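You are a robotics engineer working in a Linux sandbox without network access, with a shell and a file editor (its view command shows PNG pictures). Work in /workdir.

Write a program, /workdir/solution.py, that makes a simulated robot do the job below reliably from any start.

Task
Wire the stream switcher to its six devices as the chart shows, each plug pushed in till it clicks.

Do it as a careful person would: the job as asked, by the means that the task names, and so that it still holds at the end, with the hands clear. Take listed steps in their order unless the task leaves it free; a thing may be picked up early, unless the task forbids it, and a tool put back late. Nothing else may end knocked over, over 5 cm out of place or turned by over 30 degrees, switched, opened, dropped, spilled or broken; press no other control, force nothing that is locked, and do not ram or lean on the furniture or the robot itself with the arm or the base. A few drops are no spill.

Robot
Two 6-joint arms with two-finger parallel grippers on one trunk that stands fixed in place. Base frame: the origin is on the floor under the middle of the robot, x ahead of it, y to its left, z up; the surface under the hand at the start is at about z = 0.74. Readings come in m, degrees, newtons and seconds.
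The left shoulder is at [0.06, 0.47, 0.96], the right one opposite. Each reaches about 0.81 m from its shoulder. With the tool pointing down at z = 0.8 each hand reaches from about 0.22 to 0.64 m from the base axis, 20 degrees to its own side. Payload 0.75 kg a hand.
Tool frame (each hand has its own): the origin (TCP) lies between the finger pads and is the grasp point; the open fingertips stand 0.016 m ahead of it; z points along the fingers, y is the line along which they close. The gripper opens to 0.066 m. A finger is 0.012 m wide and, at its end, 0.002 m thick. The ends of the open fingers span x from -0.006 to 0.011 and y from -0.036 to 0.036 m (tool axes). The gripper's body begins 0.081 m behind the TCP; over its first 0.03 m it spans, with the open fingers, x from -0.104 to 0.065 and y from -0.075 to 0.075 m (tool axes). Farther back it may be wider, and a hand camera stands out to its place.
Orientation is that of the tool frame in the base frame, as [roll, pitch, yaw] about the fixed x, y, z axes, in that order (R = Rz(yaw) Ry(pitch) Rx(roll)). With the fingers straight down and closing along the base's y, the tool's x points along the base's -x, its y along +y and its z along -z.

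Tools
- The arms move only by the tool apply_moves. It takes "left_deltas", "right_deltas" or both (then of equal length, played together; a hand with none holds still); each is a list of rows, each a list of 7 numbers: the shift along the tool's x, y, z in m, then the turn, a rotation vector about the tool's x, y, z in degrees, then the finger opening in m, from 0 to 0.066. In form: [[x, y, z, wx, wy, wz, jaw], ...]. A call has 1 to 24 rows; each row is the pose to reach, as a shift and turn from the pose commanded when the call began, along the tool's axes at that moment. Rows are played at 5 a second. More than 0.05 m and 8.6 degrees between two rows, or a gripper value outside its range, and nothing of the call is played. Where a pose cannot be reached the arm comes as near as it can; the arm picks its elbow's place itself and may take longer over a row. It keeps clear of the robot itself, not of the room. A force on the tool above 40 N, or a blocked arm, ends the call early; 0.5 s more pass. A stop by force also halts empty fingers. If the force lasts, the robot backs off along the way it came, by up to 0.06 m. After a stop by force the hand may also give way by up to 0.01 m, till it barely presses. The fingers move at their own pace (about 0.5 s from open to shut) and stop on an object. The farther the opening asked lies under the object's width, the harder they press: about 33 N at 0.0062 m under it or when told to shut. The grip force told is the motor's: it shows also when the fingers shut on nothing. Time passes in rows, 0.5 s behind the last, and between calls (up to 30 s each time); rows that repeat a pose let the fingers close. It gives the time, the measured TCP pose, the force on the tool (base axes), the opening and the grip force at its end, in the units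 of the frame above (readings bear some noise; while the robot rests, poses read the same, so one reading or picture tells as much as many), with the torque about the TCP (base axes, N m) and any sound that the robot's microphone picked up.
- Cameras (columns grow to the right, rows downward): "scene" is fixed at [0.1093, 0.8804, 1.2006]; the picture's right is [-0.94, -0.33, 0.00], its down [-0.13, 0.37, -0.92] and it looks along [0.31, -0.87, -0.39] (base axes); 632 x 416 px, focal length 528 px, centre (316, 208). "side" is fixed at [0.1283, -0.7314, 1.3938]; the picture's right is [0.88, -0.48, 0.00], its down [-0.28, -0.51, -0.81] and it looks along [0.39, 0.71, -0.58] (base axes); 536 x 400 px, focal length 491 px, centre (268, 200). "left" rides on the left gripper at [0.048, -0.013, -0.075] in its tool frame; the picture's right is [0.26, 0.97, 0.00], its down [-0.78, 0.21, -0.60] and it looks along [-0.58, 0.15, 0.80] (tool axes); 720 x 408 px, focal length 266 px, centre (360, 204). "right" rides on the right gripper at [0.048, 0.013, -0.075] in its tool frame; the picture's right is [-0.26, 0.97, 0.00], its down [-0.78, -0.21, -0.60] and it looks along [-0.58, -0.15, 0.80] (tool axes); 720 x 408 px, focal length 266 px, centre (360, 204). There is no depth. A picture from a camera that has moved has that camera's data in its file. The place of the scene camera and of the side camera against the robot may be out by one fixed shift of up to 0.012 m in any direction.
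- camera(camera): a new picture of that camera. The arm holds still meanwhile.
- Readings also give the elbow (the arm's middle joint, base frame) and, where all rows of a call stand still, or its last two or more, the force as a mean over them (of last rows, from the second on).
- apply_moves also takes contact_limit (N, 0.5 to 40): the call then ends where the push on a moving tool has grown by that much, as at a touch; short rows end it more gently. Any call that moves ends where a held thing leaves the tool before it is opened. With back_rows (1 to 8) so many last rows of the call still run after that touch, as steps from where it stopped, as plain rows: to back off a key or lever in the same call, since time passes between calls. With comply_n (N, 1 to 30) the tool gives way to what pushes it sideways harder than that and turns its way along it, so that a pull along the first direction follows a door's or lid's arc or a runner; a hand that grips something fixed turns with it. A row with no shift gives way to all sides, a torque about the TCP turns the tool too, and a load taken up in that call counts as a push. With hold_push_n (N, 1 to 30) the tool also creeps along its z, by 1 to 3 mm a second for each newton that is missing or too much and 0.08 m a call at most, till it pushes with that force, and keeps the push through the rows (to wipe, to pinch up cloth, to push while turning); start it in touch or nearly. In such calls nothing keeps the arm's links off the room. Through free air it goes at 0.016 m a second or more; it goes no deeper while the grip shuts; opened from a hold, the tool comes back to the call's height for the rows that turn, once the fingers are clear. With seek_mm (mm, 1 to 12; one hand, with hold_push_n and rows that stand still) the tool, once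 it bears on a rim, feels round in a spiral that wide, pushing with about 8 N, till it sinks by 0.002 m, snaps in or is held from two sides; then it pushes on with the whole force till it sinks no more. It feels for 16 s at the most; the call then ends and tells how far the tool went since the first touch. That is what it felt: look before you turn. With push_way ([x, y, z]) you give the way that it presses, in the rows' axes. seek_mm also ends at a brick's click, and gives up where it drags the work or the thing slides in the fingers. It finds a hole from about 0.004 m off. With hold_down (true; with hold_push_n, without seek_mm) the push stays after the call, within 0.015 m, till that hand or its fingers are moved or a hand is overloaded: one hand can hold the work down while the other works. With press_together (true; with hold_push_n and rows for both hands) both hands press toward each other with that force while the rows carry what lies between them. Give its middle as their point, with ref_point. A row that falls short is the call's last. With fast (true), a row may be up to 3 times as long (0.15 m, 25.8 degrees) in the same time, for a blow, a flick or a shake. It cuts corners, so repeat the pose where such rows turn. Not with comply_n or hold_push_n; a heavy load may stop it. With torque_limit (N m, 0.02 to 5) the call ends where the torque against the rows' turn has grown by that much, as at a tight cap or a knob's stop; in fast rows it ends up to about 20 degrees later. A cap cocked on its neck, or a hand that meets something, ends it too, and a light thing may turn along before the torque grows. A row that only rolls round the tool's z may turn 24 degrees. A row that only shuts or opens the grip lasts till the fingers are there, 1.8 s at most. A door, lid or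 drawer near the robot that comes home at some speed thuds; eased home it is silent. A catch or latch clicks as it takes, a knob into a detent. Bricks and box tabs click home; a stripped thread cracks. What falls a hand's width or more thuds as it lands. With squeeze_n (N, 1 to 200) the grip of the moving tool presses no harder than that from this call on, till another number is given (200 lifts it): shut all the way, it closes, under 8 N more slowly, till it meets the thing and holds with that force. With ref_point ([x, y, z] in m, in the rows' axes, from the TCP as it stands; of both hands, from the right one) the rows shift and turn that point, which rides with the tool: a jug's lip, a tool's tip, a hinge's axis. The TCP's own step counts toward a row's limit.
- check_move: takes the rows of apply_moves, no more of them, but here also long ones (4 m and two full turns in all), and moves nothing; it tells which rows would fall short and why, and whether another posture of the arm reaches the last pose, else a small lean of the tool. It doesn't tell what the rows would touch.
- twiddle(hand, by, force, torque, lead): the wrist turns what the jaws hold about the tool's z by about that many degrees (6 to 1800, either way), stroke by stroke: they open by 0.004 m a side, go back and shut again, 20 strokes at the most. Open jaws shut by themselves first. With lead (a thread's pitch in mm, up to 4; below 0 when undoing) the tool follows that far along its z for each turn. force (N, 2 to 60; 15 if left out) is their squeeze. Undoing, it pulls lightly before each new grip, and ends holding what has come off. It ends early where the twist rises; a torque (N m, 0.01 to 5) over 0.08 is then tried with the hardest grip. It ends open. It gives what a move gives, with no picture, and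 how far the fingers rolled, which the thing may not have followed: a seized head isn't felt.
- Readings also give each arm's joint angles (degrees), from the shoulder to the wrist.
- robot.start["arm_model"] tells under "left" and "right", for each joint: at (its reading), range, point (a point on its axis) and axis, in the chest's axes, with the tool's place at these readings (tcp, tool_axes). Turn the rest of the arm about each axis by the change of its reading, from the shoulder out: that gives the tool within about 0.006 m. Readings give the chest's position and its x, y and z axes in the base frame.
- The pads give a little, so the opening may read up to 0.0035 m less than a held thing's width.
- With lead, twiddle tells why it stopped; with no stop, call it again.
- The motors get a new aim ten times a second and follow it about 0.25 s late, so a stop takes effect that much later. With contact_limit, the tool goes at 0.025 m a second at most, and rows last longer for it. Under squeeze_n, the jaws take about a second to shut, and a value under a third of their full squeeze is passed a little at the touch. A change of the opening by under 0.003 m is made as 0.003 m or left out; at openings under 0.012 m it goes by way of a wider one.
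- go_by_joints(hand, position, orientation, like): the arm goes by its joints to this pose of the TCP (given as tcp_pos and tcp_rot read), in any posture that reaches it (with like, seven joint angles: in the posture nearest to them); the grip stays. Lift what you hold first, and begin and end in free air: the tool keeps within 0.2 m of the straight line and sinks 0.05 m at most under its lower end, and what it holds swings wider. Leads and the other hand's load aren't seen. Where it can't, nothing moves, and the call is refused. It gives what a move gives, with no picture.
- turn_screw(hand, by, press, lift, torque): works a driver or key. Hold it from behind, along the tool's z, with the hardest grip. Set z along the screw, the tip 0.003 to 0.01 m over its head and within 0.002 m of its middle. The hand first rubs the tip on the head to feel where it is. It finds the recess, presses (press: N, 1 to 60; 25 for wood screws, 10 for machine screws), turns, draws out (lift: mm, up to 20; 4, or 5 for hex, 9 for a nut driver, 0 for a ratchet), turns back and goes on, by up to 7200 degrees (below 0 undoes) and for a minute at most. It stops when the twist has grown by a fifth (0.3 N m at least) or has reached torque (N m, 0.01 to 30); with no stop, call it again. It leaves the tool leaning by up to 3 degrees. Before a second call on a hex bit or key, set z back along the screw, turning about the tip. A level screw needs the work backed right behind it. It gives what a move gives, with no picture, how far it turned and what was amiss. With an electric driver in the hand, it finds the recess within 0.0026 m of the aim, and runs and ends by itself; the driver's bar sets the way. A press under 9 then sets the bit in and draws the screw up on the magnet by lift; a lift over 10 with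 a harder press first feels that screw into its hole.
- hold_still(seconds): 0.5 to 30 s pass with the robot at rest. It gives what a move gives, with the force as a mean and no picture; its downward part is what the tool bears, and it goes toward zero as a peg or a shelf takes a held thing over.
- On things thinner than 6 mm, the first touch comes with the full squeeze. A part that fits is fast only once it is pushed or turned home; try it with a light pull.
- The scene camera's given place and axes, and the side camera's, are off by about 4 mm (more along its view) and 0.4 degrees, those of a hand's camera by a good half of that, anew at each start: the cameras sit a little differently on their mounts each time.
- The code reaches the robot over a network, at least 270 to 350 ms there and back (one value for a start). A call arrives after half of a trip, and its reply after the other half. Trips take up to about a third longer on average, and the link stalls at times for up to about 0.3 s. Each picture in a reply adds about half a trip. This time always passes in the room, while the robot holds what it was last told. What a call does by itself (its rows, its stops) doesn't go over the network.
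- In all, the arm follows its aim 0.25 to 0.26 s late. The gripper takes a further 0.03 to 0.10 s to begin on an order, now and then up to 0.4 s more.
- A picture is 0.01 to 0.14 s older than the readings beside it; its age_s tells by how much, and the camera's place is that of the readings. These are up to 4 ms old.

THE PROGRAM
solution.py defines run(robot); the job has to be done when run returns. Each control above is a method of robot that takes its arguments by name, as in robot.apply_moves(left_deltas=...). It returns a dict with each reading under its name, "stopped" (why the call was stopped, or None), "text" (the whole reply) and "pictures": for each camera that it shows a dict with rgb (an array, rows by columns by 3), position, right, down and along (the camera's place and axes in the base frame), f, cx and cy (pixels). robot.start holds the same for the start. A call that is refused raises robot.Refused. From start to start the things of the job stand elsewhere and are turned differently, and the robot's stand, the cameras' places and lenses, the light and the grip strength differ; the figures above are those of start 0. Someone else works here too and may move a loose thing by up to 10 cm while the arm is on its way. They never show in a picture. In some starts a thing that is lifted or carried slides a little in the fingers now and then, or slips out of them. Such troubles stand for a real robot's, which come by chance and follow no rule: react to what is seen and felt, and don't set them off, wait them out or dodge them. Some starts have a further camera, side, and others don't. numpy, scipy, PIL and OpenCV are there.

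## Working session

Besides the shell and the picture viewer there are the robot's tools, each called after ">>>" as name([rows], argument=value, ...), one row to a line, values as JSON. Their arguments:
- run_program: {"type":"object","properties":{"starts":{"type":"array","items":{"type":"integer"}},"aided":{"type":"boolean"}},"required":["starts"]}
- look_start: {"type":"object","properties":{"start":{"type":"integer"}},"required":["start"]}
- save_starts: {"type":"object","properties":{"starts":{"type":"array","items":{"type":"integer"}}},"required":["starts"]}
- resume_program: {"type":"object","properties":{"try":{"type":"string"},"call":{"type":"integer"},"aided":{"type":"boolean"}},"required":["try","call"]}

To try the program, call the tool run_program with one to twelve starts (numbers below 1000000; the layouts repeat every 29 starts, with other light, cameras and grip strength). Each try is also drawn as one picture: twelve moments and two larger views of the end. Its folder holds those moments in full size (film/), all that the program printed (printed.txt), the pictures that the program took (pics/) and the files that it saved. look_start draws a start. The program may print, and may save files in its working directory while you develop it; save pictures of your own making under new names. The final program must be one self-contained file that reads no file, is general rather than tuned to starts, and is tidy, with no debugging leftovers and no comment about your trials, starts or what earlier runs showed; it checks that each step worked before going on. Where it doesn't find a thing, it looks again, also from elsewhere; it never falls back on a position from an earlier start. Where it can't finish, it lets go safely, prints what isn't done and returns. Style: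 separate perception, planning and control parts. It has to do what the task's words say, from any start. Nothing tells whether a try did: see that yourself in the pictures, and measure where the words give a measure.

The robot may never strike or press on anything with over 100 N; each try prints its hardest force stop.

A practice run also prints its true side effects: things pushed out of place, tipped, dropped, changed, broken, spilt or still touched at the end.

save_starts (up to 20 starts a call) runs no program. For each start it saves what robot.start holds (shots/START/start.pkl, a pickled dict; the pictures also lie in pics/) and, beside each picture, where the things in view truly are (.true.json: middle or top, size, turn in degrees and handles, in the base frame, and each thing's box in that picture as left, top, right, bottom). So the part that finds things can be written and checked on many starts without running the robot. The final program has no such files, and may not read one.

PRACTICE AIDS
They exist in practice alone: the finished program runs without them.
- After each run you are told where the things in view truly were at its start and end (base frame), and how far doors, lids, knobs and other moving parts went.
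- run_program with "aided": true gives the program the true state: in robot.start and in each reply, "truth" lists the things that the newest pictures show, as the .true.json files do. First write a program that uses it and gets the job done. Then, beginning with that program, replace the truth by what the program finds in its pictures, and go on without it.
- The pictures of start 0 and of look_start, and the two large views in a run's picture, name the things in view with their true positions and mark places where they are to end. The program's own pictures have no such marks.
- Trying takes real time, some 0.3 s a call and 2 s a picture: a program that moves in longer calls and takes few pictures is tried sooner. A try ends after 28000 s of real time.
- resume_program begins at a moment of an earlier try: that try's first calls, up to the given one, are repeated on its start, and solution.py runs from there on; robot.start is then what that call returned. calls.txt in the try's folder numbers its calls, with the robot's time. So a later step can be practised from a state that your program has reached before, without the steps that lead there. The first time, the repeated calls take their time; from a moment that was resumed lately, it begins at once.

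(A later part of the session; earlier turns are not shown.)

```bash
cd /workdir; cat dev/util.py dev/vis0.py dev/ba.py
```

```text
import pickle, json, glob, numpy as np, cv2
from PIL import Image
def start(s): return pickle.load(open(f'/workdir/shots/{s}/start.pkl','rb'))
def camR(p): 
    R=np.stack([p['right'],p['down'],p['along']],1); u,_,v=np.linalg.svd(R); return u@v
def proj(p,P):
    q=(np.asarray(P)-p['position'])@camR(p); return q[...,:2]/q[...,2:]*p['f']+[p['cx'],p['cy']]
def back(p,uv,z):
    uv=np.asarray(uv,float); d=np.concatenate([(uv-[p['cx'],p['cy']])/p['f'],np.ones(uv.shape[:-1]+(1,))],-1)@camR(p).T
    return p['position']+d*((z-p['position'][2])/d[...,2:])
def ortho(p,z,x0,x1,y0,y1,res):
    X,Y=np.meshgrid(np.arange(x1,x0,-res),np.arange(y1,y0,-res),indexing='ij')
    uv=proj(p,np.stack([X,Y,0*X+z],-1)).astype(np.float32)-0.5
    return cv2.remap(p['rgb'],uv[...,0],uv[...,1],cv2.INTER_CUBIC)
def loadpic(f):
    p={k:(np.array(v) if isinstance(v,list) else v) for k,v in json.load(open(f[:-4]+'.json')).items()}
    p['rgb']=np.array(Image.open(f).convert('RGB')); return p
def runpics(run):
    out=[]
    for e in pickle.load(open(f'/workdir/runs/{run}/log.pkl','rb')):
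        if e[0]=='move': last=e[4]
        if e[0]=='pic':
            h=e[1]; p=dict(e[2]['pictures'][h]); p['hand']=h
            if h in('left','right'):
                p['q']=np.array(last[h+'_joint angles']); p['jaw']=last[h+'_gripper_width']; p['tcp']=np.array(last[h+'_tcp_pos']); p['rot']=last[h+'_tcp_rot']; p['force']=last[h+'_contact_force']
            out.append(p)
    return out
def gain(im,g): return np.clip(im.astype(float)*g,0,255).astype(np.uint8)
import numpy as np, cv2
from scipy.spatial.transform import Rotation as Rot
from util import *
TABLE=0.74
def rotv(w): return Rot.from_rotvec(w).as_matrix()
def rz(a): c,s=np.cos(a),np.sin(a); return np.array([[c,-s,0],[s,c,0],[0,0,1.]])
FINGER=[np.array([(0.005,0,0.018),(0.005,0.002,0.018),(-0.004,0,0.017),(-0.004,0.002,0.017),(0.019,0.003,-0.04),(0.020,0.022,-0.04),(-0.03,0.006,-0.042),(-0.03,0.022,-0.042)]),
        np.array([(0.026,0.004,-0.045),(0.027,0.023,-0.046),(0.027,0.027,-0.051),(0.024,0.028,-0.056),(0.018,0.028,-0.059),(0.0,0.004,-0.05),(0.0,0.028,-0.05)]),
        np.array([(0.018,0.028,-0.058),(0.018,0.004,-0.058),(0.018,0.028,-0.075),(0.018,0.004,-0.075),(-0.03,0.006,-0.042),(-0.03,0.028,-0.075),(-0.03,0.006,-0.075)])]
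def finger_mask(p,margin=7,off=np.zeros(3)):
    Rt=Rot.from_euler('xyz',p['rot'],degrees=True).as_matrix()
    m=np.zeros(p['rgb'].shape[:2],np.uint8)
    for s in (1,-1):
        for part in FINGER:
            P=(part+[0,p['jaw']/2,0])*[1,s,1]-off
            uv=proj(p,P@Rt.T+p['tcp'])
            cv2.fillConvexPoly(m,cv2.convexHull(np.round(uv).astype(np.int32)),1)
    return cv2.dilate(m,cv2.getStructuringElement(cv2.MORPH_ELLIPSE,(2*margin+1,)*2))>0 if margin else m>0
def sample(img,uv):
    uv=np.asarray(uv,np.float32)-0.5; sh=uv.shape[:-1]
    x=np.clip(uv[...,0],0,img.shape[1]-1.001); y=np.clip(uv[...,1],0,img.shape[0]-1.001)
    i=y.astype(int); j=x.astype(int); a=y-i; b=x-j
    if img.ndim==3: a=a[...,None]; b=b[...,None]
    return (img[i,j]*(1-b)+img[i,j+1]*b)*(1-a)+(img[i+1,j]*(1-b)+img[i+1,j+1]*b)*a
def holes(p):
    g=cv2.GaussianBlur(p['rgb'].astype(np.float32).mean(2),(0,0),0.6)
    bg=cv2.morphologyEx(g,cv2.MORPH_CLOSE,cv2.getStructuringElement(cv2.MORPH_ELLIPSE,(21,21)))
    out=[]
    for th in (0.8,0.68,0.55):
        n,lab,st,cen=cv2.connectedComponentsWithStats((g<th*bg).astype(np.uint8))
        for k in range(1,n):
            x,y,w,h,a=st[k]
            if a<3 or a>900 or x<3 or y<3 or x+w>g.shape[1]-3 or y+h>g.shape[0]-3: continue
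            if any(np.hypot(*(cen[k]+.5-o[0]))<3 for o in out): continue
            sl=np.s_[y-3:y+h+3,x-3:x+w+3]; m=(lab[sl]==k).astype(np.uint8)
            ring=(cv2.dilate(m,np.ones((7,7),np.uint8))>0)&(cv2.dilate(m,np.ones((3,3),np.uint8))==0)
            r=g[sl][ring]; lo,mid,hi=np.percentile(r,[10,50,90]); core=g[sl][m>0].min()
            if lo<0.8*mid or hi>1.25*mid or core>0.7*mid or mid<25 or p['mask'][int(cen[k][1]),int(cen[k][0])]: continue
            wgt=np.clip((mid-g[sl])/(mid*0.7),0,1)*cv2.dilate(m,np.ones((3,3),np.uint8))
            out.append((cen[k]+.5,wgt.sum()))
    return out
if __name__=='__main__':
    from mont import mont
    ims=[]
    for run,idx in (('006_start1',(4,8,19,28,32,46)),('006_start2',(4,8,30)),('006_start15',(2,9,28))):
        P=runpics(run)
        for i in idx:
            p=P[i]; p['mask']=finger_mask(p,0); im=gain(p['rgb'],1.3)
            cv2.drawContours(im,cv2.findContours(p['mask'].astype(np.uint8),cv2.RETR_LIST,1)[0],-1,(0,255,0),1)
            for c,a in holes(p): cv2.circle(im,tuple(int(v) for v in c),int(np.sqrt(a))+4,(255,0,255),1)
            ims.append(im)
    mont(ims,'../view/a.png',3,0.8)
from vis0 import *
import sys
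from scipy.optimize import least_squares
from scipy.sparse import lil_matrix
np.set_printoptions(precision=4,suppress=True,linewidth=200)
DIM=dict(sw=0.252,router=0.084,camera=0.0776,mic=0.0672,monitor=0.104,speaker=0.0723,power=0.0641,ph=0.0325,pitch=0.042,
 net_w=0.0131,net_h=0.009,hd_w=0.0152,hd_h=0.0057,jack=0.0072,mini=0.00425,dc=0.0062,pz=0.0,f=266.,bias=0.0,tx=0.0,hx=0.0,swoff=0.0)
ZC=0.760
NOM=dict(sw=(0,0),router=(0.015,0.40),camera=(0.015,0.29),mic=(0.015,0.188),monitor=(0.015,-0.205),speaker=(0.015,-0.315),power=(0.01,-0.412))
KIND=dict(router=['net'],camera=['hd'],mic=['jack'],monitor=['hd'],speaker=['mini'],power=['dc'],sw=['net','hd','jack','hd','mini','dc'])
def porty(d,k,D): return (2.5-k)*D['pitch']+D['swoff'] if d=='sw' else 0.
def area(kind,D=DIM): return D[kind+'_w']*D[kind+'_h'] if kind in('net','hd') else np.pi/4*D[kind]**2
def rect(w,h,nw,nh,m):
    a=np.linspace(-1,1,nw)*(w/2-m); b=np.linspace(-1,1,nh)*(h/2-m)
    P=[(y,s*h/2) for s in(1,-1) for y in a]+[(s*w/2,z) for s in(1,-1) for z in b]
    N=[(0,s) for s in(1,-1) for y in a]+[(s,0) for s in(1,-1) for z in b]
    return np.array(P),np.array(N,float)
def model(d,D):
    P,N=rect(D[d],D['ph'],int(DIM0[d]/0.005),8,0.003); pol=[-np.ones(len(P))]; P=[P];N=[N]
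    for k,kind in enumerate(KIND[d]):
        if kind in('net','hd'): p,n=rect(D[kind+'_w'],D[kind+'_h'],5,3,0.0018)
        else: a=np.arange(10)*np.pi/5; n=np.c_[np.cos(a),np.sin(a)]; p=n*D[kind]/2
        P.append(p+[porty(d,k,D),D['pz']]); N.append(n); pol.append(np.ones(len(p)))
    P=np.vstack(P);N=np.vstack(N)
    pl=np.concatenate(pol); X=np.where(pl>0,D['hx'],np.where(N[:,1]>0.5,D['tx'],0))
    return np.c_[X,P[:,0],P[:,1]+ZC], np.c_[0*N[:,0],-N[:,1],N[:,0]], np.c_[0*N[:,0],N], np.concatenate(pol)
DIM0=dict(DIM)
def cam(p,e): return rotv(e[3:])@camR(p), p['position']+e[:3]
def pr(R,t,P,f=266.):
    q=(P-t)@R; x=q[...,:2]/q[...,2:]
    if np.ndim(f): return x*(1+1e-2*f[1]*(x**2).sum(-1,keepdims=True))*[f[0],f[0]+f[4]]+[360+f[2],204+f[3]]
    return x*f+[360,204]
def place(P,pose): return P@rz(pose[2]).T+[pose[0],pose[1],0]
def measure(p,e,d,pose,D,L):
    R,t=cam(p,e); P,T,N,pol=model(d,D); W=place(P,pose); uv=pr(R,t,W,D['f'])
    tg=pr(R,t,place(P+1e-4*T,pose),D['f'])-uv; tg/=np.linalg.norm(tg,axis=1,keepdims=True)
    n=np.c_[-tg[:,1],tg[:,0]]; n*=np.sign(((pr(R,t,place(P+1e-4*N,pose),D['f'])-uv)*n).sum(1))[:,None]
    ok=(uv[:,0]>4)&(uv[:,0]<716)&(uv[:,1]>4)&(uv[:,1]<404)&((W-t)@R[:,2]>0.03)
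    ok&=sample(p['mask'].astype(np.float32),uv)<0.01
    if d=='router': ok&=pol>0
    s=np.arange(-L-1,L+1.01,0.25)
    prof=np.mean([sample(p['g'],uv[:,None]+s[None,:,None]*n[:,None]+k*tg[:,None]) for k in(-1,0,1)],0)
    g=(prof[:,8:]-prof[:,:-8])*pol[:,None]/(prof[:,8:]+prof[:,:-8]+10); s=s[4:-4]
    g2=(prof[:,8:]-prof[:,:-8])*pol[:,None]
    k=np.argmax(g2*np.exp(-0.5*(s/L)**2),1); i=np.arange(len(k))
    wgt=np.clip(g2-0.6*g2[i,k][:,None],0,None)*(abs(s-s[k][:,None])<1.6); off=(wgt*s).sum(1)/(wgt.sum(1)+1e-9)
    good=ok&(g[i,k]>0.06)&(abs(off)<L-0.3)
    return dict(d=d,idx=np.where(good)[0],m=(uv+off[:,None]*n)[good],n=n[good],nvis=ok.sum(),pol=pol[good])
def resid(p,e,ms,poses,D,mods=None):
    R,t=cam(p,e)
    return np.concatenate([((pr(R,t,place((mods[m['d']] if mods else model(m['d'],D)[0])[m['idx']],poses[m['d']]),D['f'])-m['m'])*m['n']).sum(1)+D['bias']*m['pol'] for m in ms]+[np.zeros(0)])
def fit(p,e0,se,poses,sp,names,Ls=(6,4,2.5,2),D=DIM):
    e=e0.copy(); poses=dict(poses); p0=np.concatenate([poses[d] for d in names]); x=np.r_[e,p0]; x0=x.copy(); sg=np.r_[se,np.concatenate([sp[d] for d in names])]
    mods={d:model(d,D)[0] for d in names}
    un=lambda x:{d:x[6+3*i:9+3*i] for i,d in enumerate(names)}
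    for L in Ls:
        ms=[measure(p,x[:6],d,un(x)[d],D,L) for d in names]
        f=lambda x:resid(p,x[:6],ms,un(x),D,mods)
        for it in range(2):
            r=f(x); J=np.stack([(f(x+1e-6*v)-r)/1e-6 for v in np.eye(len(x))],1); w=1/(1+(r/(L/4))**2)/0.5**2
            x=x-np.linalg.solve(J.T@(J*w[:,None])+np.diag(sg**-2.),J.T@(w*r)+(x-x0)/sg**2)
    q={m['d']:((abs(resid(p,x[:6],[m],un(x),D,mods))<0.7).sum(),m['nvis']) for m in ms}
    poses.update(un(x)); return x[:6],poses,q
def cands(p,e):
    R,t=cam(p,e); out=[]
    for c,a in p['holes']:
        d=R@np.r_[(c-[360,204])/266,1]
        if d[2]>-0.15: continue
        k=(ZC-t[2])/d[2]; X=t+k*d
        if 0.42<X[0]<0.75: out.append((X[0],X[1],a*(k/266)**2/abs(d[0])))
    return np.array(out).reshape(-1,3)
def find_sw(p):
    C=cands(p,np.zeros(6)); best=(0,None)
    for i in range(len(C)):
        for j in range(len(C)):
            for gap in(2,3,4,5):
                st=(C[j,:2]-C[i,:2])/gap
                if not(0.032<-st[1]<0.06 and abs(st[0])<0.3*abs(st[1])): continue
                for a in range(6-gap):
                    sc=0
                    for k in range(6):
                        X=C[i,:2]+(k-a)*st; la=np.log(C[:,2]/area(KIND['sw'][k])/(st@st/0.042**2))
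                        sc+=np.max(np.exp(-0.5*(((C[:,:2]-X)**2).sum(1)/0.005**2+(la/0.6)**2)))
                    if sc>best[0]: best=(sc,C[i,:2]+(2.5-a)*st,st)
    return best
def process(run):
    P=[p for p in runpics(run) if p['hand'] in('left','right')]
    for p in P: p['mask']=finger_mask(p,10); p['g']=p['rgb'].astype(np.float32).mean(2); p['holes']=holes(p); p['e']=None; p['sw']=find_sw(p)
    p=max(P,key=lambda p:p['sw'][0]); sc,c,st=p['sw']
    poses={'sw':np.r_[c,np.arctan2(st[0],-st[1])]}
    SE=np.r_[[0.01]*3,[0.05]*3]; tight=np.array([1e-5]*3); loose=np.array([0.005,0.005,0.08])
    def lock(p,poses):
        # coarse lock: try every hole as every known port, by a pure turn of the camera
        R,t=cam(p,np.zeros(6)); W=np.array([place(np.array([0,porty(d,k,DIM),ZC]),poses[d]) for d in poses for k in range(len(KIND[d]))])
        U=W-t; U/=np.linalg.norm(U,axis=1,keepdims=True); H=np.array([R@np.r_[(c-[360,204])/266,1] for c,a in p['holes']]); H/=np.linalg.norm(H,axis=1,keepdims=True)
        hyp=[]
        for i in range(len(U)):
            for j in range(len(H)):
                if U[i]@H[j]<np.cos(0.16): continue
                w=np.cross(H[j],U[i]); H2=H@rotv(w).T; dist=np.linalg.norm(U[:,None]-H2[None],axis=2)
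                hyp.append((np.exp(-0.5*(dist.min(1)/0.035)**2).sum()-3*np.linalg.norm(w),w,dist))
        res=[]
        for sc,w,dist in sorted(hyp,key=lambda a:-a[0])[:5]:
            I=np.where(dist.min(1)<0.08)[0]; uv=np.array([p['holes'][j][0] for j in dist.argmin(1)[I]])
            e=least_squares(lambda e:np.r_[(pr(*cam(p,e),W[I])-uv).ravel(),e/SE],np.r_[0,0,0,w],loss='soft_l1').x
            e,_,q=fit(p,e,SE,poses,{d:tight for d in poses},list(poses)); res.append((sum(a for a,b in q.values()),sum(b for a,b in q.values()),e))
        if res:
            a,b,e=max(res,key=lambda a:a[0])
            if a>45 and a>0.6*b: return e
    for rnd in range(4):
        for p in sorted(P,key=lambda p:-p['sw'][0]):
            if p['e'] is None and p['holes']: p['e']=lock(p,poses)
            if p['e'] is None: continue
            C=cands(p,p['e'])
            for d in NOM:
                if d in poses or not len(C): continue
                for c in C:
                    if abs(c[0]-poses['sw'][0]-NOM[d][0])<0.055 and abs(c[1]-poses['sw'][1]-NOM[d][1])<0.03 and abs(np.log(c[2]/area(KIND[d][0])))<0.6:
                        ps=dict(poses); ps[d]=np.r_[c[:2],0]
                        e,ps,q=fit(p,p['e'],SE,ps,{k:(loose if k==d else tight) for k in ps},list(ps))
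                        if q[d][0]>(0.75*len(model(d,DIM)[0]) if d!='router' else 13): poses=ps; break
    P=[p for p in P if p['e'] is not None]
    print(run,len(P),{d:v.round(3).tolist() for d,v in poses.items()},flush=True)
    return P,poses
if __name__=='__main__':
    out={}
    for run in sys.argv[1:]:
        P,poses=process(run)
        pickle.dump((P,poses),open(f'/tmp/ba_{run}.pkl','wb'))
```

View /workdir/start0/pics/000_scene.png

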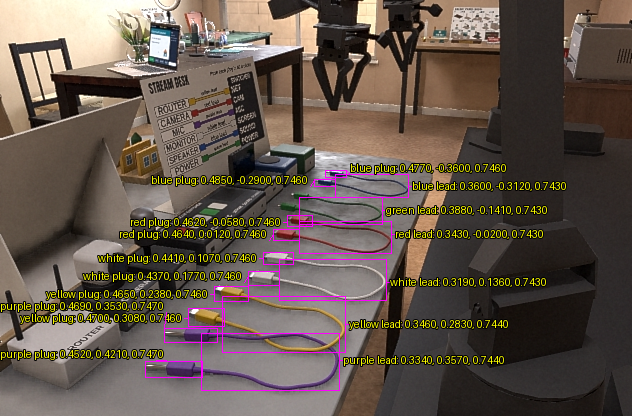

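```bash
cd /workdir; cat dev/ba2.py dev/armfit.py dev/e1.py dev/e2.py dev/mont.py; ls runs/005_start0/pics | head -50; cat start0/pics/000_left.json; cat shots/0/pics/*left.true.json | head -60
```

```text
from ba import *
runs=['006_start1','006_start2','006_start15','004_start0']
data=[pickle.load(open(f'/tmp/ba_{r}.pkl','rb')) for r in runs]
D=dict(DIM); keys=[k for k in D if k not in('pitch','bias','f','pz')]
SE=np.r_[[0.02]*3,[0.1]*3]
F={(r,h):266. for r in range(4) for h in('left','right')}
bias={(r,h):0. for r in range(4) for h in('left','right')}
for L in (5,4,3,2.5,2,2):
    # linearise, eliminate the cameras
    gi={k:i for i,k in enumerate(keys)}; n=len(gi)
    for r,(P,poses) in enumerate(data):
        for d in poses: gi[r,d]=n; n+=3
    for k in bias: gi[k]=n; n+=2
    A=np.zeros((n,n)); b=np.zeros(n); back_=[]; allr=[]
    mods={d:model(d,D)[0] for d in NOM}; Dk={k:{**D,k:D[k]+(1e-6 if k!='f' else 1e-3)} for k in keys}; mk={k:{d:model(d,Dk[k])[0] for d in NOM} for k in keys}
    for r,(P,poses) in enumerate(data):
        for p in P:
            D['f']=F[r,p['hand']]
            for k in keys: Dk[k]['f']=D['f']
            ms=[measure(p,p['e'],d,poses[d],D,L) for d in poses]; pol=np.concatenate([m['pol'] for m in ms])
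            r0=resid(p,p['e'],ms,poses,D,mods); J=np.zeros((len(r0),n))
            for k in keys: J[:,gi[k]]=(resid(p,p['e'],ms,poses,Dk[k],mk[k])-r0)/(Dk[k][k]-D[k])
            for d in poses:
                for i in range(3): J[:,gi[r,d]+i]=(resid(p,p['e'],ms,{**poses,d:poses[d]+1e-6*np.eye(3)[i]},D,mods)-r0)/1e-6
            J[:,gi[r,p['hand']]]=pol; J[:,gi[r,p['hand']]+1]=(resid(p,p['e'],ms,poses,{**D,'f':D['f']+1e-3},mods)-r0)/1e-3
            Je=np.stack([(resid(p,p['e']+1e-6*v,ms,poses,D,mods)-r0)/1e-6 for v in np.eye(6)],1)
            r0=r0+bias[r,p['hand']]*pol; w=1/(1+(r0/(L/5))**2)/0.3**2; allr.append(r0)
            E=np.linalg.inv(Je.T@(Je*w[:,None])+np.diag(SE**-2)); B=J.T@(Je*w[:,None]); ge=Je.T@(w*r0)+p['e']/SE**2
            A+=J.T@(J*w[:,None])-B@E@B.T; b+=J.T@(w*r0)-B@E@ge; back_.append((p,E,B,ge)); p['cov']=E; p['n']=len(r0)
    A+=np.eye(n)*1e-2
    for k in bias: A[gi[k]+1,gi[k]+1]+=1e9
    for k in bias: A[gi[k],gi[k]]+=1e4; b[gi[k]]+=1e4*bias[k]
    dx=-np.linalg.solve(A,b)
    for k in keys: D[k]+=dx[gi[k]]
    for k in bias: bias[k]+=dx[gi[k]]; F[k]+=dx[gi[k]+1]
    for r,(P,poses) in enumerate(data):
        for d in poses: poses[d]=poses[d]+dx[gi[r,d]:gi[r,d]+3]
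    for p,E,B,ge in back_: p['e']=p['e']-E@(ge+B.T@dx)
    a=np.concatenate(allr); print(L,len(a),np.median(abs(a)).round(3))
print({k:round(v*(1000 if k!='f' else 1),2) for k,v in D.items()}); print({k:round(v,2) for k,v in bias.items()})
print({k:round(v,1) for k,v in F.items()})
pickle.dump((data,D,F),open('/tmp/ba_all.pkl','wb'))
for r,(P,poses) in enumerate(data[:0]):
    print(runs[r],{d:v.round(3).tolist() for d,v in poses.items()})
    for p in P: print(p['hand'][0],p['tcp'].round(3),(p['e'][:3]*1000).round(1),np.degrees(p['e'][3:]).round(2),p['n'],(np.sqrt(np.diag(p['cov']))*np.r_[[1000]*3,[57.3]*3]).round(1))
from ba import *
runs=['006_start1','006_start2','006_start15','004_start0']
data,D,F=pickle.load(open('/tmp/ba_all.pkl','rb'))
def axes(am,q):
    R=np.eye(3); t=np.array([0,0,0.96]); out=[]
    for j in range(7):
        a=np.array(am['axis'][j]); pt=np.array(am['point'][j])
        if j==2: continue
        out.append((R@a,R@pt+t)); Rj=rotv(a*np.radians(q[j]-am['at'][j])); t=R@(pt-Rj@pt)+t; R=R@Rj
    return out
for r,(P,poses) in enumerate(data):
    st=start(int(runs[r].split('start')[1])); P=[p for p in P if p['n']>100]
    NP=16; n=4+2*NP; rows=[]
    for p in P:
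        h=int(p['hand']=='right'); ax=axes(st['arm_model'][p['hand']],p['q']); c=p['position']; J=np.zeros((6,n))
        J[:3,:3]=np.eye(3); J[:3,3]=np.cross([0,0,1],c-[0.55,0,0]); J[5,3]=1
        o=4+h*NP
        for j,(a,pt) in enumerate(ax): J[:3,o+j]=np.cross(a,c-pt); J[3:,o+j]=a
        Rt=Rot.from_euler('xyz',p['rot'],degrees=True).as_matrix(); J[:3,o+6:o+9]=Rt; J[3:,o+9:o+12]=Rt
        pts=[ax[2][1],ax[4][1],p['tcp']]; mass=[(0.5*(ax[1][1]+pts[0]),0.9),(0.5*(pts[0]+pts[1]),0.9),(0.5*(pts[1]+pts[2]),0.9)]
        for k,(j,ms) in enumerate(((1,mass),(2,mass[1:]),(3,mass[2:]),(4,mass[2:]))):
            tau=sum(np.cross(x-ax[j][1],[0,0,-9.8*m])@ax[j][0] for x,m in ms); J[:,o+12+k]=J[:,o+j]*tau
        rows.append(J)
    sg=np.r_[0.03,0.03,0.003,0.1,np.tile(np.r_[[0.02]*3,[0.05]*3,[0.003]*3,[0.004]*3,[0.005]*4],2)]
    A=np.diag(sg**-2.); b=np.zeros(n)
    for p,J in zip(P,rows):
        W=np.linalg.inv(p['cov']+np.diag(np.r_[[0.0005]*3,[0.002]*3]**2)); A+=J.T@W@J; b+=J.T@W@p['e']
    x=np.linalg.solve(A,b); print(runs[r],'gauge',x[:4])
    for h in(0,1): v=x[4+h*NP:4+(h+1)*NP]; print('  joints',np.degrees(v[:6]).round(2),'mount',(v[6:9]*1e3).round(1),np.degrees(v[9:12]).round(2),'flex deg/Nm',np.degrees(v[12:]).round(2))
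    E=[]
    for p,J in zip(P,rows):
        e=p['e']-J@x; tip=e[:3]+np.cross(e[3:],p['tcp']+[0.04,0,-0.01]-p['position']); E.append(np.r_[tip*1e3,np.degrees(e[3:])])
        if r==0: print('   ',p['hand'][0],p['tcp'].round(3),p['n'],E[-1][:3].round(1),E[-1][3:].round(2))
    print('  rms',np.sqrt(np.mean(np.square(E),0)).round(2))
def run(robot):
    x = X(robot)
    x.move('right', [0.3, -0.3, 1.0], toolR(0, 0))
    for (px, py, yaw, pitch) in ((0.465, 0.238, -4, 25), (0.441, 0.107, 3, 10), (0.445, 0.419, 14, 35)):
        R = toolR(yaw, pitch)
        tip = np.array([px, py, 0.7425+0.008*np.sin(np.radians(pitch))])
        g = tip - 0.016*R[:, 2]
        x.move('left', g+[0, 0, 0.06], R, 0.04, still=1); x.pic('left')
        x.move('left', g+[0, 0, 0.02], R, still=1); x.pic('left')
        x.move('left', g, R, step=0.007, still=2); x.pic('left'); x.pic('scene')
        x.move('left', jaw=0.0); x.pic('left')
        x.move('left', g+[0, 0, 0.012], still=1); x.pic('left')
        x.move('left', g+[0.05, 0, 0.015], still=1); x.pic('left'); x.pic('scene')
        x.move('left', g+[0.0, 0, 0.15], still=1); x.pic('left'); x.pic('scene')
        x.move('left', g+[0.0, 0, 0.003], still=1); x.move('left', jaw=0.04)
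        x.move('left', g+[0, 0, 0.06]); x.pic('scene')
    x.save()
def run(robot):
    x = X(robot); x.verbose = False
    rng = np.random.default_rng(int(abs(robot.start['left_tcp_pos'][0])*1e4))
    x.move('right', [0.3, -0.3, 1.0], toolR(0, 0), 0.0)
    for h, s in (('left', 1), ('right', -1)):
        for k, y in enumerate((0.36, 0.30, 0.24, 0.18, 0.12, 0.06, 0.03, 0.09, 0.15, 0.22, 0.28, 0.34)):
            if k < 6:
                x.move(h, [0.46, s*y, 0.90], toolR(0, 20), 0.0, still=1)
            else:
                x.move(h, [0.47+rng.uniform(-.02, .01), s*y, 0.84+rng.uniform(-.01, .03)], toolR(rng.uniform(-15, 15), rng.uniform(28, 42)), 0.0, still=1)
            x.pic(h)
        base = np.array([0.47, s*0.12, 0.84])
        for d in np.array([[0, 1, 0], [0, -1, 0], [0, 0, 1], [0, 0, -1], [1, 0, 0], [-1, 0, 0]]):
            x.move(h, base+0.02*d, toolR(0, 35)); x.move(h, base, still=1); x.pic(h)
        x.move(h, [0.38, s*0.3, 0.9], toolR(0, 0))
        for j in (0.0, 0.012, 0.02, 0.03, 0.045, 0.066):
            x.move(h, jaw=j, still=2); x.pic(h)
        x.move(h, [0.3, s*0.3, 1.0], toolR(0, 0))
    x.save()
import sys
from PIL import Image, ImageDraw
def mont(files,out,cols=2,scale=1.0,crop=None,labels=None):
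    ims=[Image.open(f).convert('RGB') if isinstance(f,str) else Image.fromarray(f) for f in files]
    if crop: ims=[i.crop(crop) for i in ims]
    ims=[i.resize((int(i.width*scale),int(i.height*scale)),Image.LANCZOS) for i in ims]
    w=max(i.width for i in ims);h=max(i.height for i in ims)
    rows=(len(ims)+cols-1)//cols
    M=Image.new('RGB',(w*cols,h*rows))
    for k,i in enumerate(ims):
        d=ImageDraw.Draw(i)
        l=labels[k] if labels else (files[k][-32:] if isinstance(files[k],str) else str(k))
        d.text((2,2),l,fill=(255,255,0))
        M.paste(i,((k%cols)*w,(k//cols)*h))
    M.save(out)
if __name__=='__main__':
    mont(sys.argv[4:],sys.argv[1],int(sys.argv[2]),float(sys.argv[3]))
000_left.json
000_left.png
000_right.json
000_right.png
000_scene.json
000_scene.png
000_side.json
000_side.png
004_left.json
004_left.png
006_left.json
006_left.png
008_left.json
008_left.png
009_scene.json
009_scene.png
011_left.json
011_left.png
013_left.json
013_left.png
015_left.json
015_left.png
017_scene.json
017_scene.png
019_left.json
019_left.png
020_scene.json
020_scene.png
024_scene.json
024_scene.png
026_left.json
026_left.png
028_left.json
028_left.png
031_left.json
031_left.png
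032_scene.json
032_scene.png
034_left.json
034_left.png
036_left.json
036_left.png
038_left.json
038_left.png
040_scene.json
040_scene.png
042_left.json
042_left.png
043_scene.json
043_scene.png
{"position": [0.2806, 0.1205, 1.1207], "right": [-0.2525, 0.9674, 0.0202], "down": [0.7857, 0.1928, 0.5879], "along": [0.5648, 0.1642, -0.8088], "f": 266.0, "cx": 360.0, "cy": 204.0, "age_s": 0.109}{"time_s": 0.0, "things": [{"name": "yellow lead", "centre": [0.346, 0.283, 0.744], "corners": [[0.286, 0.322, 0.746], [0.28, 0.258, 0.744], [0.437, 0.241, 0.747], [0.442, 0.31, 0.746]], "top_z": 0.747, "box": [416, 15, 530, 152]}, {"name": "yellow plug", "centre": [0.47, 0.308, 0.746], "size": [0.016, 0.013, 0.057], "yaw": -94.0, "tilt": 90, "foot_top_z": [0.74, 0.753], "box": [436, 151, 459, 181]}, {"name": "yellow plug", "centre": [0.465, 0.238, 0.746], "size": [0.016, 0.013, 0.057], "yaw": -94.0, "tilt": 90, "foot_top_z": [0.74, 0.753], "box": [398, 138, 419, 170]}, {"name": "red lead", "centre": [0.343, -0.02, 0.743], "corners": [[0.286, 0.02, 0.742], [0.277, -0.048, 0.742], [0.436, -0.057, 0.746], [0.438, 0.013, 0.746]], "top_z": 0.746, "box": [190, 0, 282, 102]}, {"name": "red plug", "centre": [0.464, 0.012, 0.746], "size": [0.02, 0.012, 0.053], "yaw": -92.0, "tilt": 90, "foot_top_z": [0.74, 0.752], "box": [253, 100, 270, 127]}, {"name": "red plug", "centre": [0.462, -0.058, 0.746], "size": [0.02, 0.012, 0.053], "yaw": -92.0, "tilt": 90, "foot_top_z": [0.74, 0.752], "box": [200, 86, 219, 124]}, {"name": "purple lead", "centre": [0.334, 0.357, 0.744], "corners": [[0.417, 0.413, 0.747], [0.265, 0.376, 0.742], [0.279, 0.313, 0.742], [0.434, 0.345, 0.748]], "top_z": 0.748, "box": [479, 21, 580, 154]}, {"name": "purple plug", "centre": [0.452, 0.421, 0.747], "size": [0.014, 0.014, 0.074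], "yaw": -76.0, "tilt": 90, "foot_top_z": [0.74, 0.754], "box": [505, 152, 527, 190]}, {"name": "purple plug", "centre": [0.469, 0.353, 0.747], "size": [0.014, 0.014, 0.074], "yaw": -77.0, "tilt": 88, "foot_top_z": [0.739, 0.755], "box": [467, 152, 483, 181]}, {"name": "white lead", "centre": [0.319, 0.136, 0.743], "corners": [[0.411, 0.176, 0.746], [0.264, 0.173, 0.742], [0.259, 0.098, 0.742], [0.415, 0.106, 0.746]], "top_z": 0.746, "box": [328, 0, 426, 112]}, {"name": "white plug", "centre": [0.437, 0.177, 0.746], "size": [0.02, 0.012, 0.053], "yaw": -87.0, "tilt": 90, "foot_top_z": [0.74, 0.752], "box": [368, 111, 386, 146]}, {"name": "white plug", "centre": [0.441, 0.107, 0.746], "size": [0.02, 0.012, 0.053], "yaw": -87.0, "tilt": 90, "foot_top_z": [0.74, 0.752], "box": [321, 102, 338, 138]}, {"name": "blue lead", "centre": [0.36, -0.312, 0.743], "corners": [[0.307, -0.268, 0.742], [0.307, -0.349, 0.742], [0.45, -0.357, 0.746], [0.457, -0.287, 0.746]], "top_z": 0.746, "box": [0, 6, 16, 56]}, {"name": "blue plug", "centre": [0.485, -0.29, 0.746], "size": [0.012, 0.012, 0.058], "yaw": -96.0, "tilt": 90, "foot_top_z": [0.74, 0.752], "box": [8, 54, 36, 99]}, {"name": "blue plug", "centre": [0.477, -0.36, 0.746], "size": [0.012, 0.012, 0.058], "yaw": -96.0, "tilt": 90, "foot_top_z": [0.74, 0.752]}, {"name": "green lead", "centre": [0.388, -0.141, 0.743], "corners": [[0.337, -0.098, 0.742], [0.324, -0.172, 0.742], [0.479, -0.182, 0.746], [0.484, -0.112, 0.746]], "top_z": 0.746, "box": [75, 0, 179, 111]}]}
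```

```bash
cd /workdir; python3 dev/mont.py view/a.png 2 1 shots/0/pics/000_left.png shots/0/pics/000_right.png shots/0/pics/000_side.png shots/0/pics/000_scene.png
```

```text
(no output)
```

View /workdir/view/a.png

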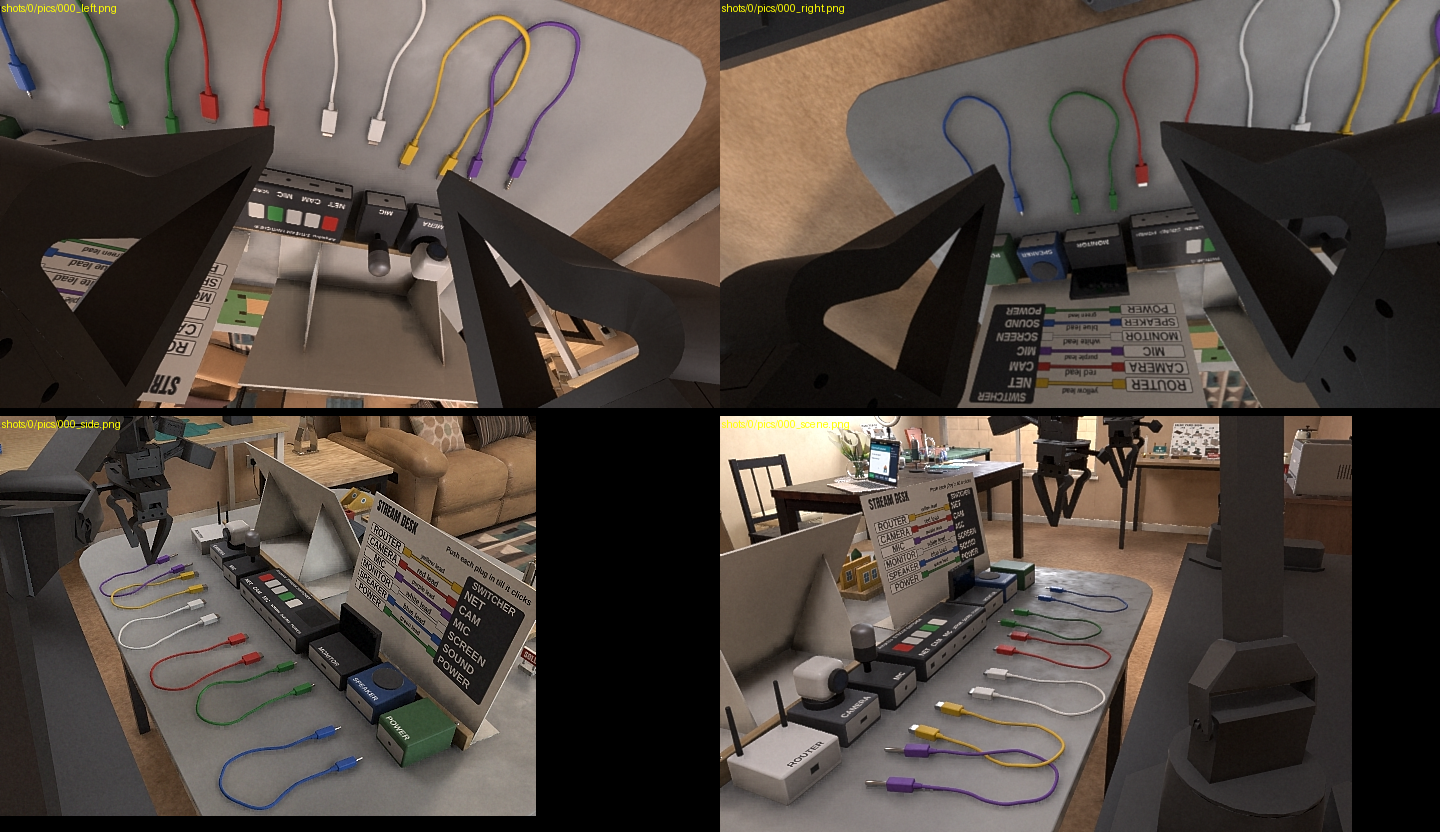

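```bash
cd /workdir; python3 dev/mont.py view/a.png 2 1 runs/005_start0/pics/004_left.png runs/005_start0/pics/006_left.png runs/005_start0/pics/008_left.png runs/005_start0/pics/026_left.png runs/005_start0/pics/028_left.png runs/005_start0/pics/048_left.png; ls runs/005_start0/pics/*.png | tail -12; cat runs/005_start0/printed.txt | head -40
```

```text
runs/005_start0/pics/047_scene.png
runs/005_start0/pics/049_left.png
runs/005_start0/pics/052_left.png
runs/005_start0/pics/054_left.png
runs/005_start0/pics/055_scene.png
runs/005_start0/pics/057_left.png
runs/005_start0/pics/059_left.png
runs/005_start0/pics/061_left.png
runs/005_start0/pics/063_scene.png
runs/005_start0/pics/065_left.png
runs/005_start0/pics/066_scene.png
runs/005_start0/pics/070_scene.png
right [ 0.3 -0.3  1. ] -> [0.2997, -0.2973, 1.0005] [179.7, -0.3, 179.8] F [5.2, 5.6, 2.2] w 0.0659 0.0 None 2.3 []
left [0.4583 0.2385 0.8204] -> [0.4598, 0.2334, 0.827] [-179.3, 25.4, 175.8] F [1.1, -0.7, 3.6] w 0.04 0.0 None 5.3 []
left [0.4583 0.2385 0.7804] -> [0.4607, 0.2336, 0.7869] [-179.3, 25.6, 176.1] F [1.4, -1.5, 3.3] w 0.04 0.1 None 7.2 []
left [0.4583 0.2385 0.7604] -> [0.4613, 0.2328, 0.7695] [-179.2, 25.8, 175.9] F [-3.3, 0.4, 11.2] w 0.04 0.1 None 9.5 []
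left [0.4583 0.2385 0.7604] -> [0.4608, 0.2333, 0.7662] [-179.1, 25.7, 176.1] F [1.6, -1.0, 3.3] w 0.0 25.7 None 11.6 []
left [0.4583 0.2385 0.7724] -> [0.4572, 0.2357, 0.7668] [-179.7, 24.6, 176.2] F [5.0, -4.0, -5.9] w 0.0 25.8 None 13.3 []
left [0.5083 0.2385 0.7754] -> [0.5045, 0.2351, 0.7762] [-179.5, 24.7, 176.2] F [-8.0, 4.7, 2.4] w 0.0 25.9 None 15.2 []
left [0.4583 0.2385 0.9104] -> [0.4611, 0.2375, 0.9055] [-179.8, 24.5, 176.5] F [8.6, -5.7, -1.4] w 0.0 26.0 None 18.0 []
left [0.4583 0.2385 0.7634] -> [0.4615, 0.2345, 0.7683] [-179.4, 25.4, 176.5] F [1.6, -0.6, 2.9] w 0.0 26.0 None 21.0 []
left [0.4583 0.2385 0.7634] -> [0.4602, 0.2336, 0.7677] [-179.2, 25.2, 176.6] F [0.4, -1.6, 1.8] w 0.04 0.0 None 22.2 []
left [0.4583 0.2385 0.8204] -> [0.4554, 0.2363, 0.8129] [-179.9, 24.0, 176.0] F [2.2, -2.6, -4.8] w 0.04 0.0 None 23.4 []
left [0.4382 0.1069 0.8196] -> [0.4388, 0.1103, 0.821] [179.8, 9.8, -177.2] F [-8.2, 8.2, 1.9] w 0.04 0.0 None 25.9 []
left [0.4382 0.1069 0.7796] -> [0.4413, 0.1068, 0.7852] [-179.8, 9.9, -177.1] F [-2.6, 3.7, 3.2] w 0.04 0.0 None 27.8 []
left [0.4382 0.1069 0.7596] -> [0.442, 0.1061, 0.7686] [-179.7, 10.2, -177.0] F [-3.6, 4.4, 8.3] w 0.0403 0.9 None 30.0 []
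left [0.4382 0.1069 0.7596] -> [0.4446, 0.1061, 0.7686] [-179.5, 10.7, -176.9] F [-0.6, 2.6, 7.2] w 0.0 24.0 None 32.1 []
left [0.4382 0.1069 0.7716] -> [0.4421, 0.1077, 0.7687] [179.9, 10.0, -176.8] F [2.7, -2.2, -1.6] w 0.0 23.9 None 33.8 []
left [0.4882 0.1069 0.7746] -> [0.4867, 0.1071, 0.7755] [179.9, 9.8, -176.8] F [-11.1, 8.8, 2.4] w 0.0 24.4 None 35.6 []
left [0.4382 0.1069 0.9096] -> [0.4419, 0.1089, 0.9012] [179.2, 9.4, -177.2] F [7.4, -6.4, -2.5] w 0.0 23.2 None 38.6 []
left [0.4382 0.1069 0.7626] -> [0.4433, 0.1048, 0.7706] [-179.4, 10.3, -176.7] F [2.1, -1.3, 2.8] w 0.0 23.8 None 41.5 []
left [0.4382 0.1069 0.7626] -> [0.4432, 0.1051, 0.77] [-179.6, 10.4, -176.6] F [1.9, -0.3, 3.8] w 0.04 0.1 None 42.8 []
left [0.4382 0.1069 0.8196] -> [0.4358, 0.1109, 0.8081] [179.0, 8.9, -176.7] F [0.3, -0.3, -5.7] w 0.04 0.1 None 43.9 []
left [0.4361 0.4168 0.8202] -> [0.4375, 0.4115, 0.8156] [-179.5, 34.5, -165.8] F [6.4, -3.6, -3.2] w 0.04 0.2 None 47.6 []
left [0.4361 0.4168 0.7802] -> [0.4395, 0.4092, 0.783] [-178.5, 35.2, -165.4] F [2.6, -1.3, 2.7] w 0.04 0.0 None 49.4 []
left [0.4361 0.4168 0.7602] -> [0.443, 0.4084, 0.773] [-178.4, 36.8, -166.0] F [-8.8, 0.5, 21.7] w 0.0398 0.0 None 51.7 []
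left [0.4361 0.4168 0.7602] -> [0.4381, 0.4097, 0.7632] [-178.8, 35.2, -165.9] F [-0.1, -0.1, 3.3] w 0.0 26.1 None 53.8 []
left [0.4361 0.4168 0.7722] -> [0.4365, 0.4112, 0.7691] [-179.0, 34.5, -165.5] F [3.9, -1.5, -7.9] w 0.0 25.3 None 55.5 []
left [0.4861 0.4168 0.7752] -> [0.4833, 0.4115, 0.7753] [-178.9, 34.6, -165.4] F [-6.1, 0.3, 2.3] w 0.0 26.0 None 57.4 []
left [0.4361 0.4168 0.9102] -> [0.436, 0.4163, 0.9082] [-179.0, 34.4, -164.8] F [6.4, -1.7, -3.1] w 0.0 26.3 None 60.3 []
left [0.4361 0.4168 0.7632] -> [0.4373, 0.4136, 0.7659] [-178.7, 34.7, -165.0] F [-0.8, 1.2, 3.8] w 0.0 26.2 None 63.2 []
left [0.4361 0.4168 0.7632] -> [0.4384, 0.4134, 0.7664] [-178.5, 35.1, -164.9] F [0.6, 0.4, 3.0] w 0.04 0.0 None 64.4 []
left [0.4361 0.4168 0.8202] -> [0.4371, 0.4147, 0.8156] [-179.5, 34.7, -165.8] F [4.3, -1.0, -5.4] w 0.04 0.0 None 65.8 []Traceback (most recent call last):
  File "/workdir/dev/mont.py", line 17, in <module>
    mont(sys.argv[4:],sys.argv[1],int(sys.argv[2]),float(sys.argv[3]))
    ~~~~^^^^^^^^^^^^^^^^^^^^^^^^^^^^^^^^^^^^^^^^^^^^^^^^^^^^^^^^^^^^^^
  File "/workdir/dev/mont.py", line 4, in mont
    ims=[Image.open(f).convert('RGB') if isinstance(f,str) else Image.fromarray(f) for f in files]
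         ~~~~~~~~~~^^^
    fp = builtins.open(filename, "rb")
FileNotFoundError: [Errno 2] No such file or directory: 'runs/005_start0/pics/048_left.png'
```

View /workdir/view/a.png

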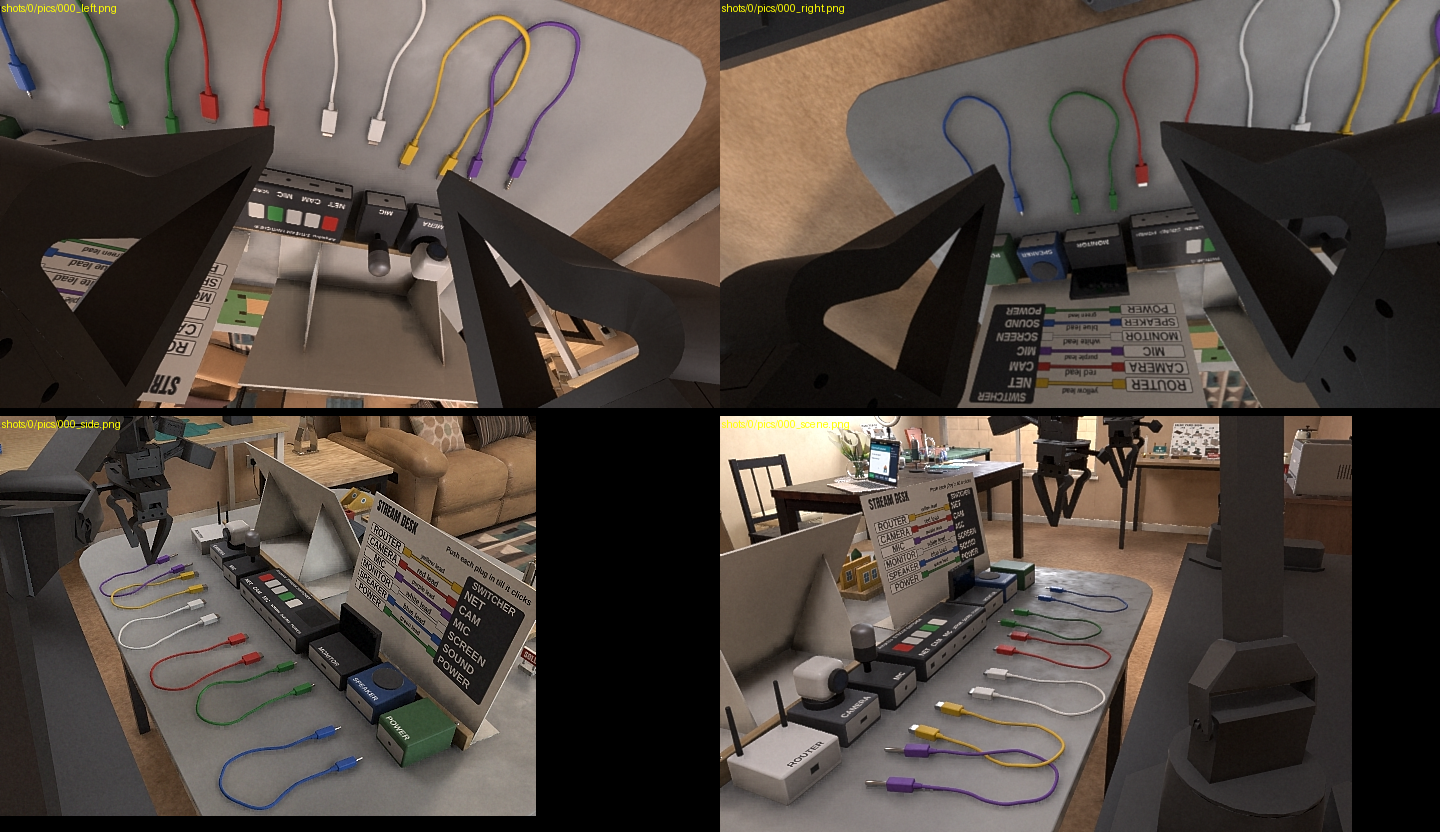

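```bash
cd /workdir; python3 dev/mont.py view/a.png 2 1 runs/005_start0/pics/004_left.png runs/005_start0/pics/006_left.png runs/005_start0/pics/008_left.png runs/005_start0/pics/026_left.png runs/005_start0/pics/028_left.png runs/005_start0/pics/049_left.png
```

```text
(no output)
```

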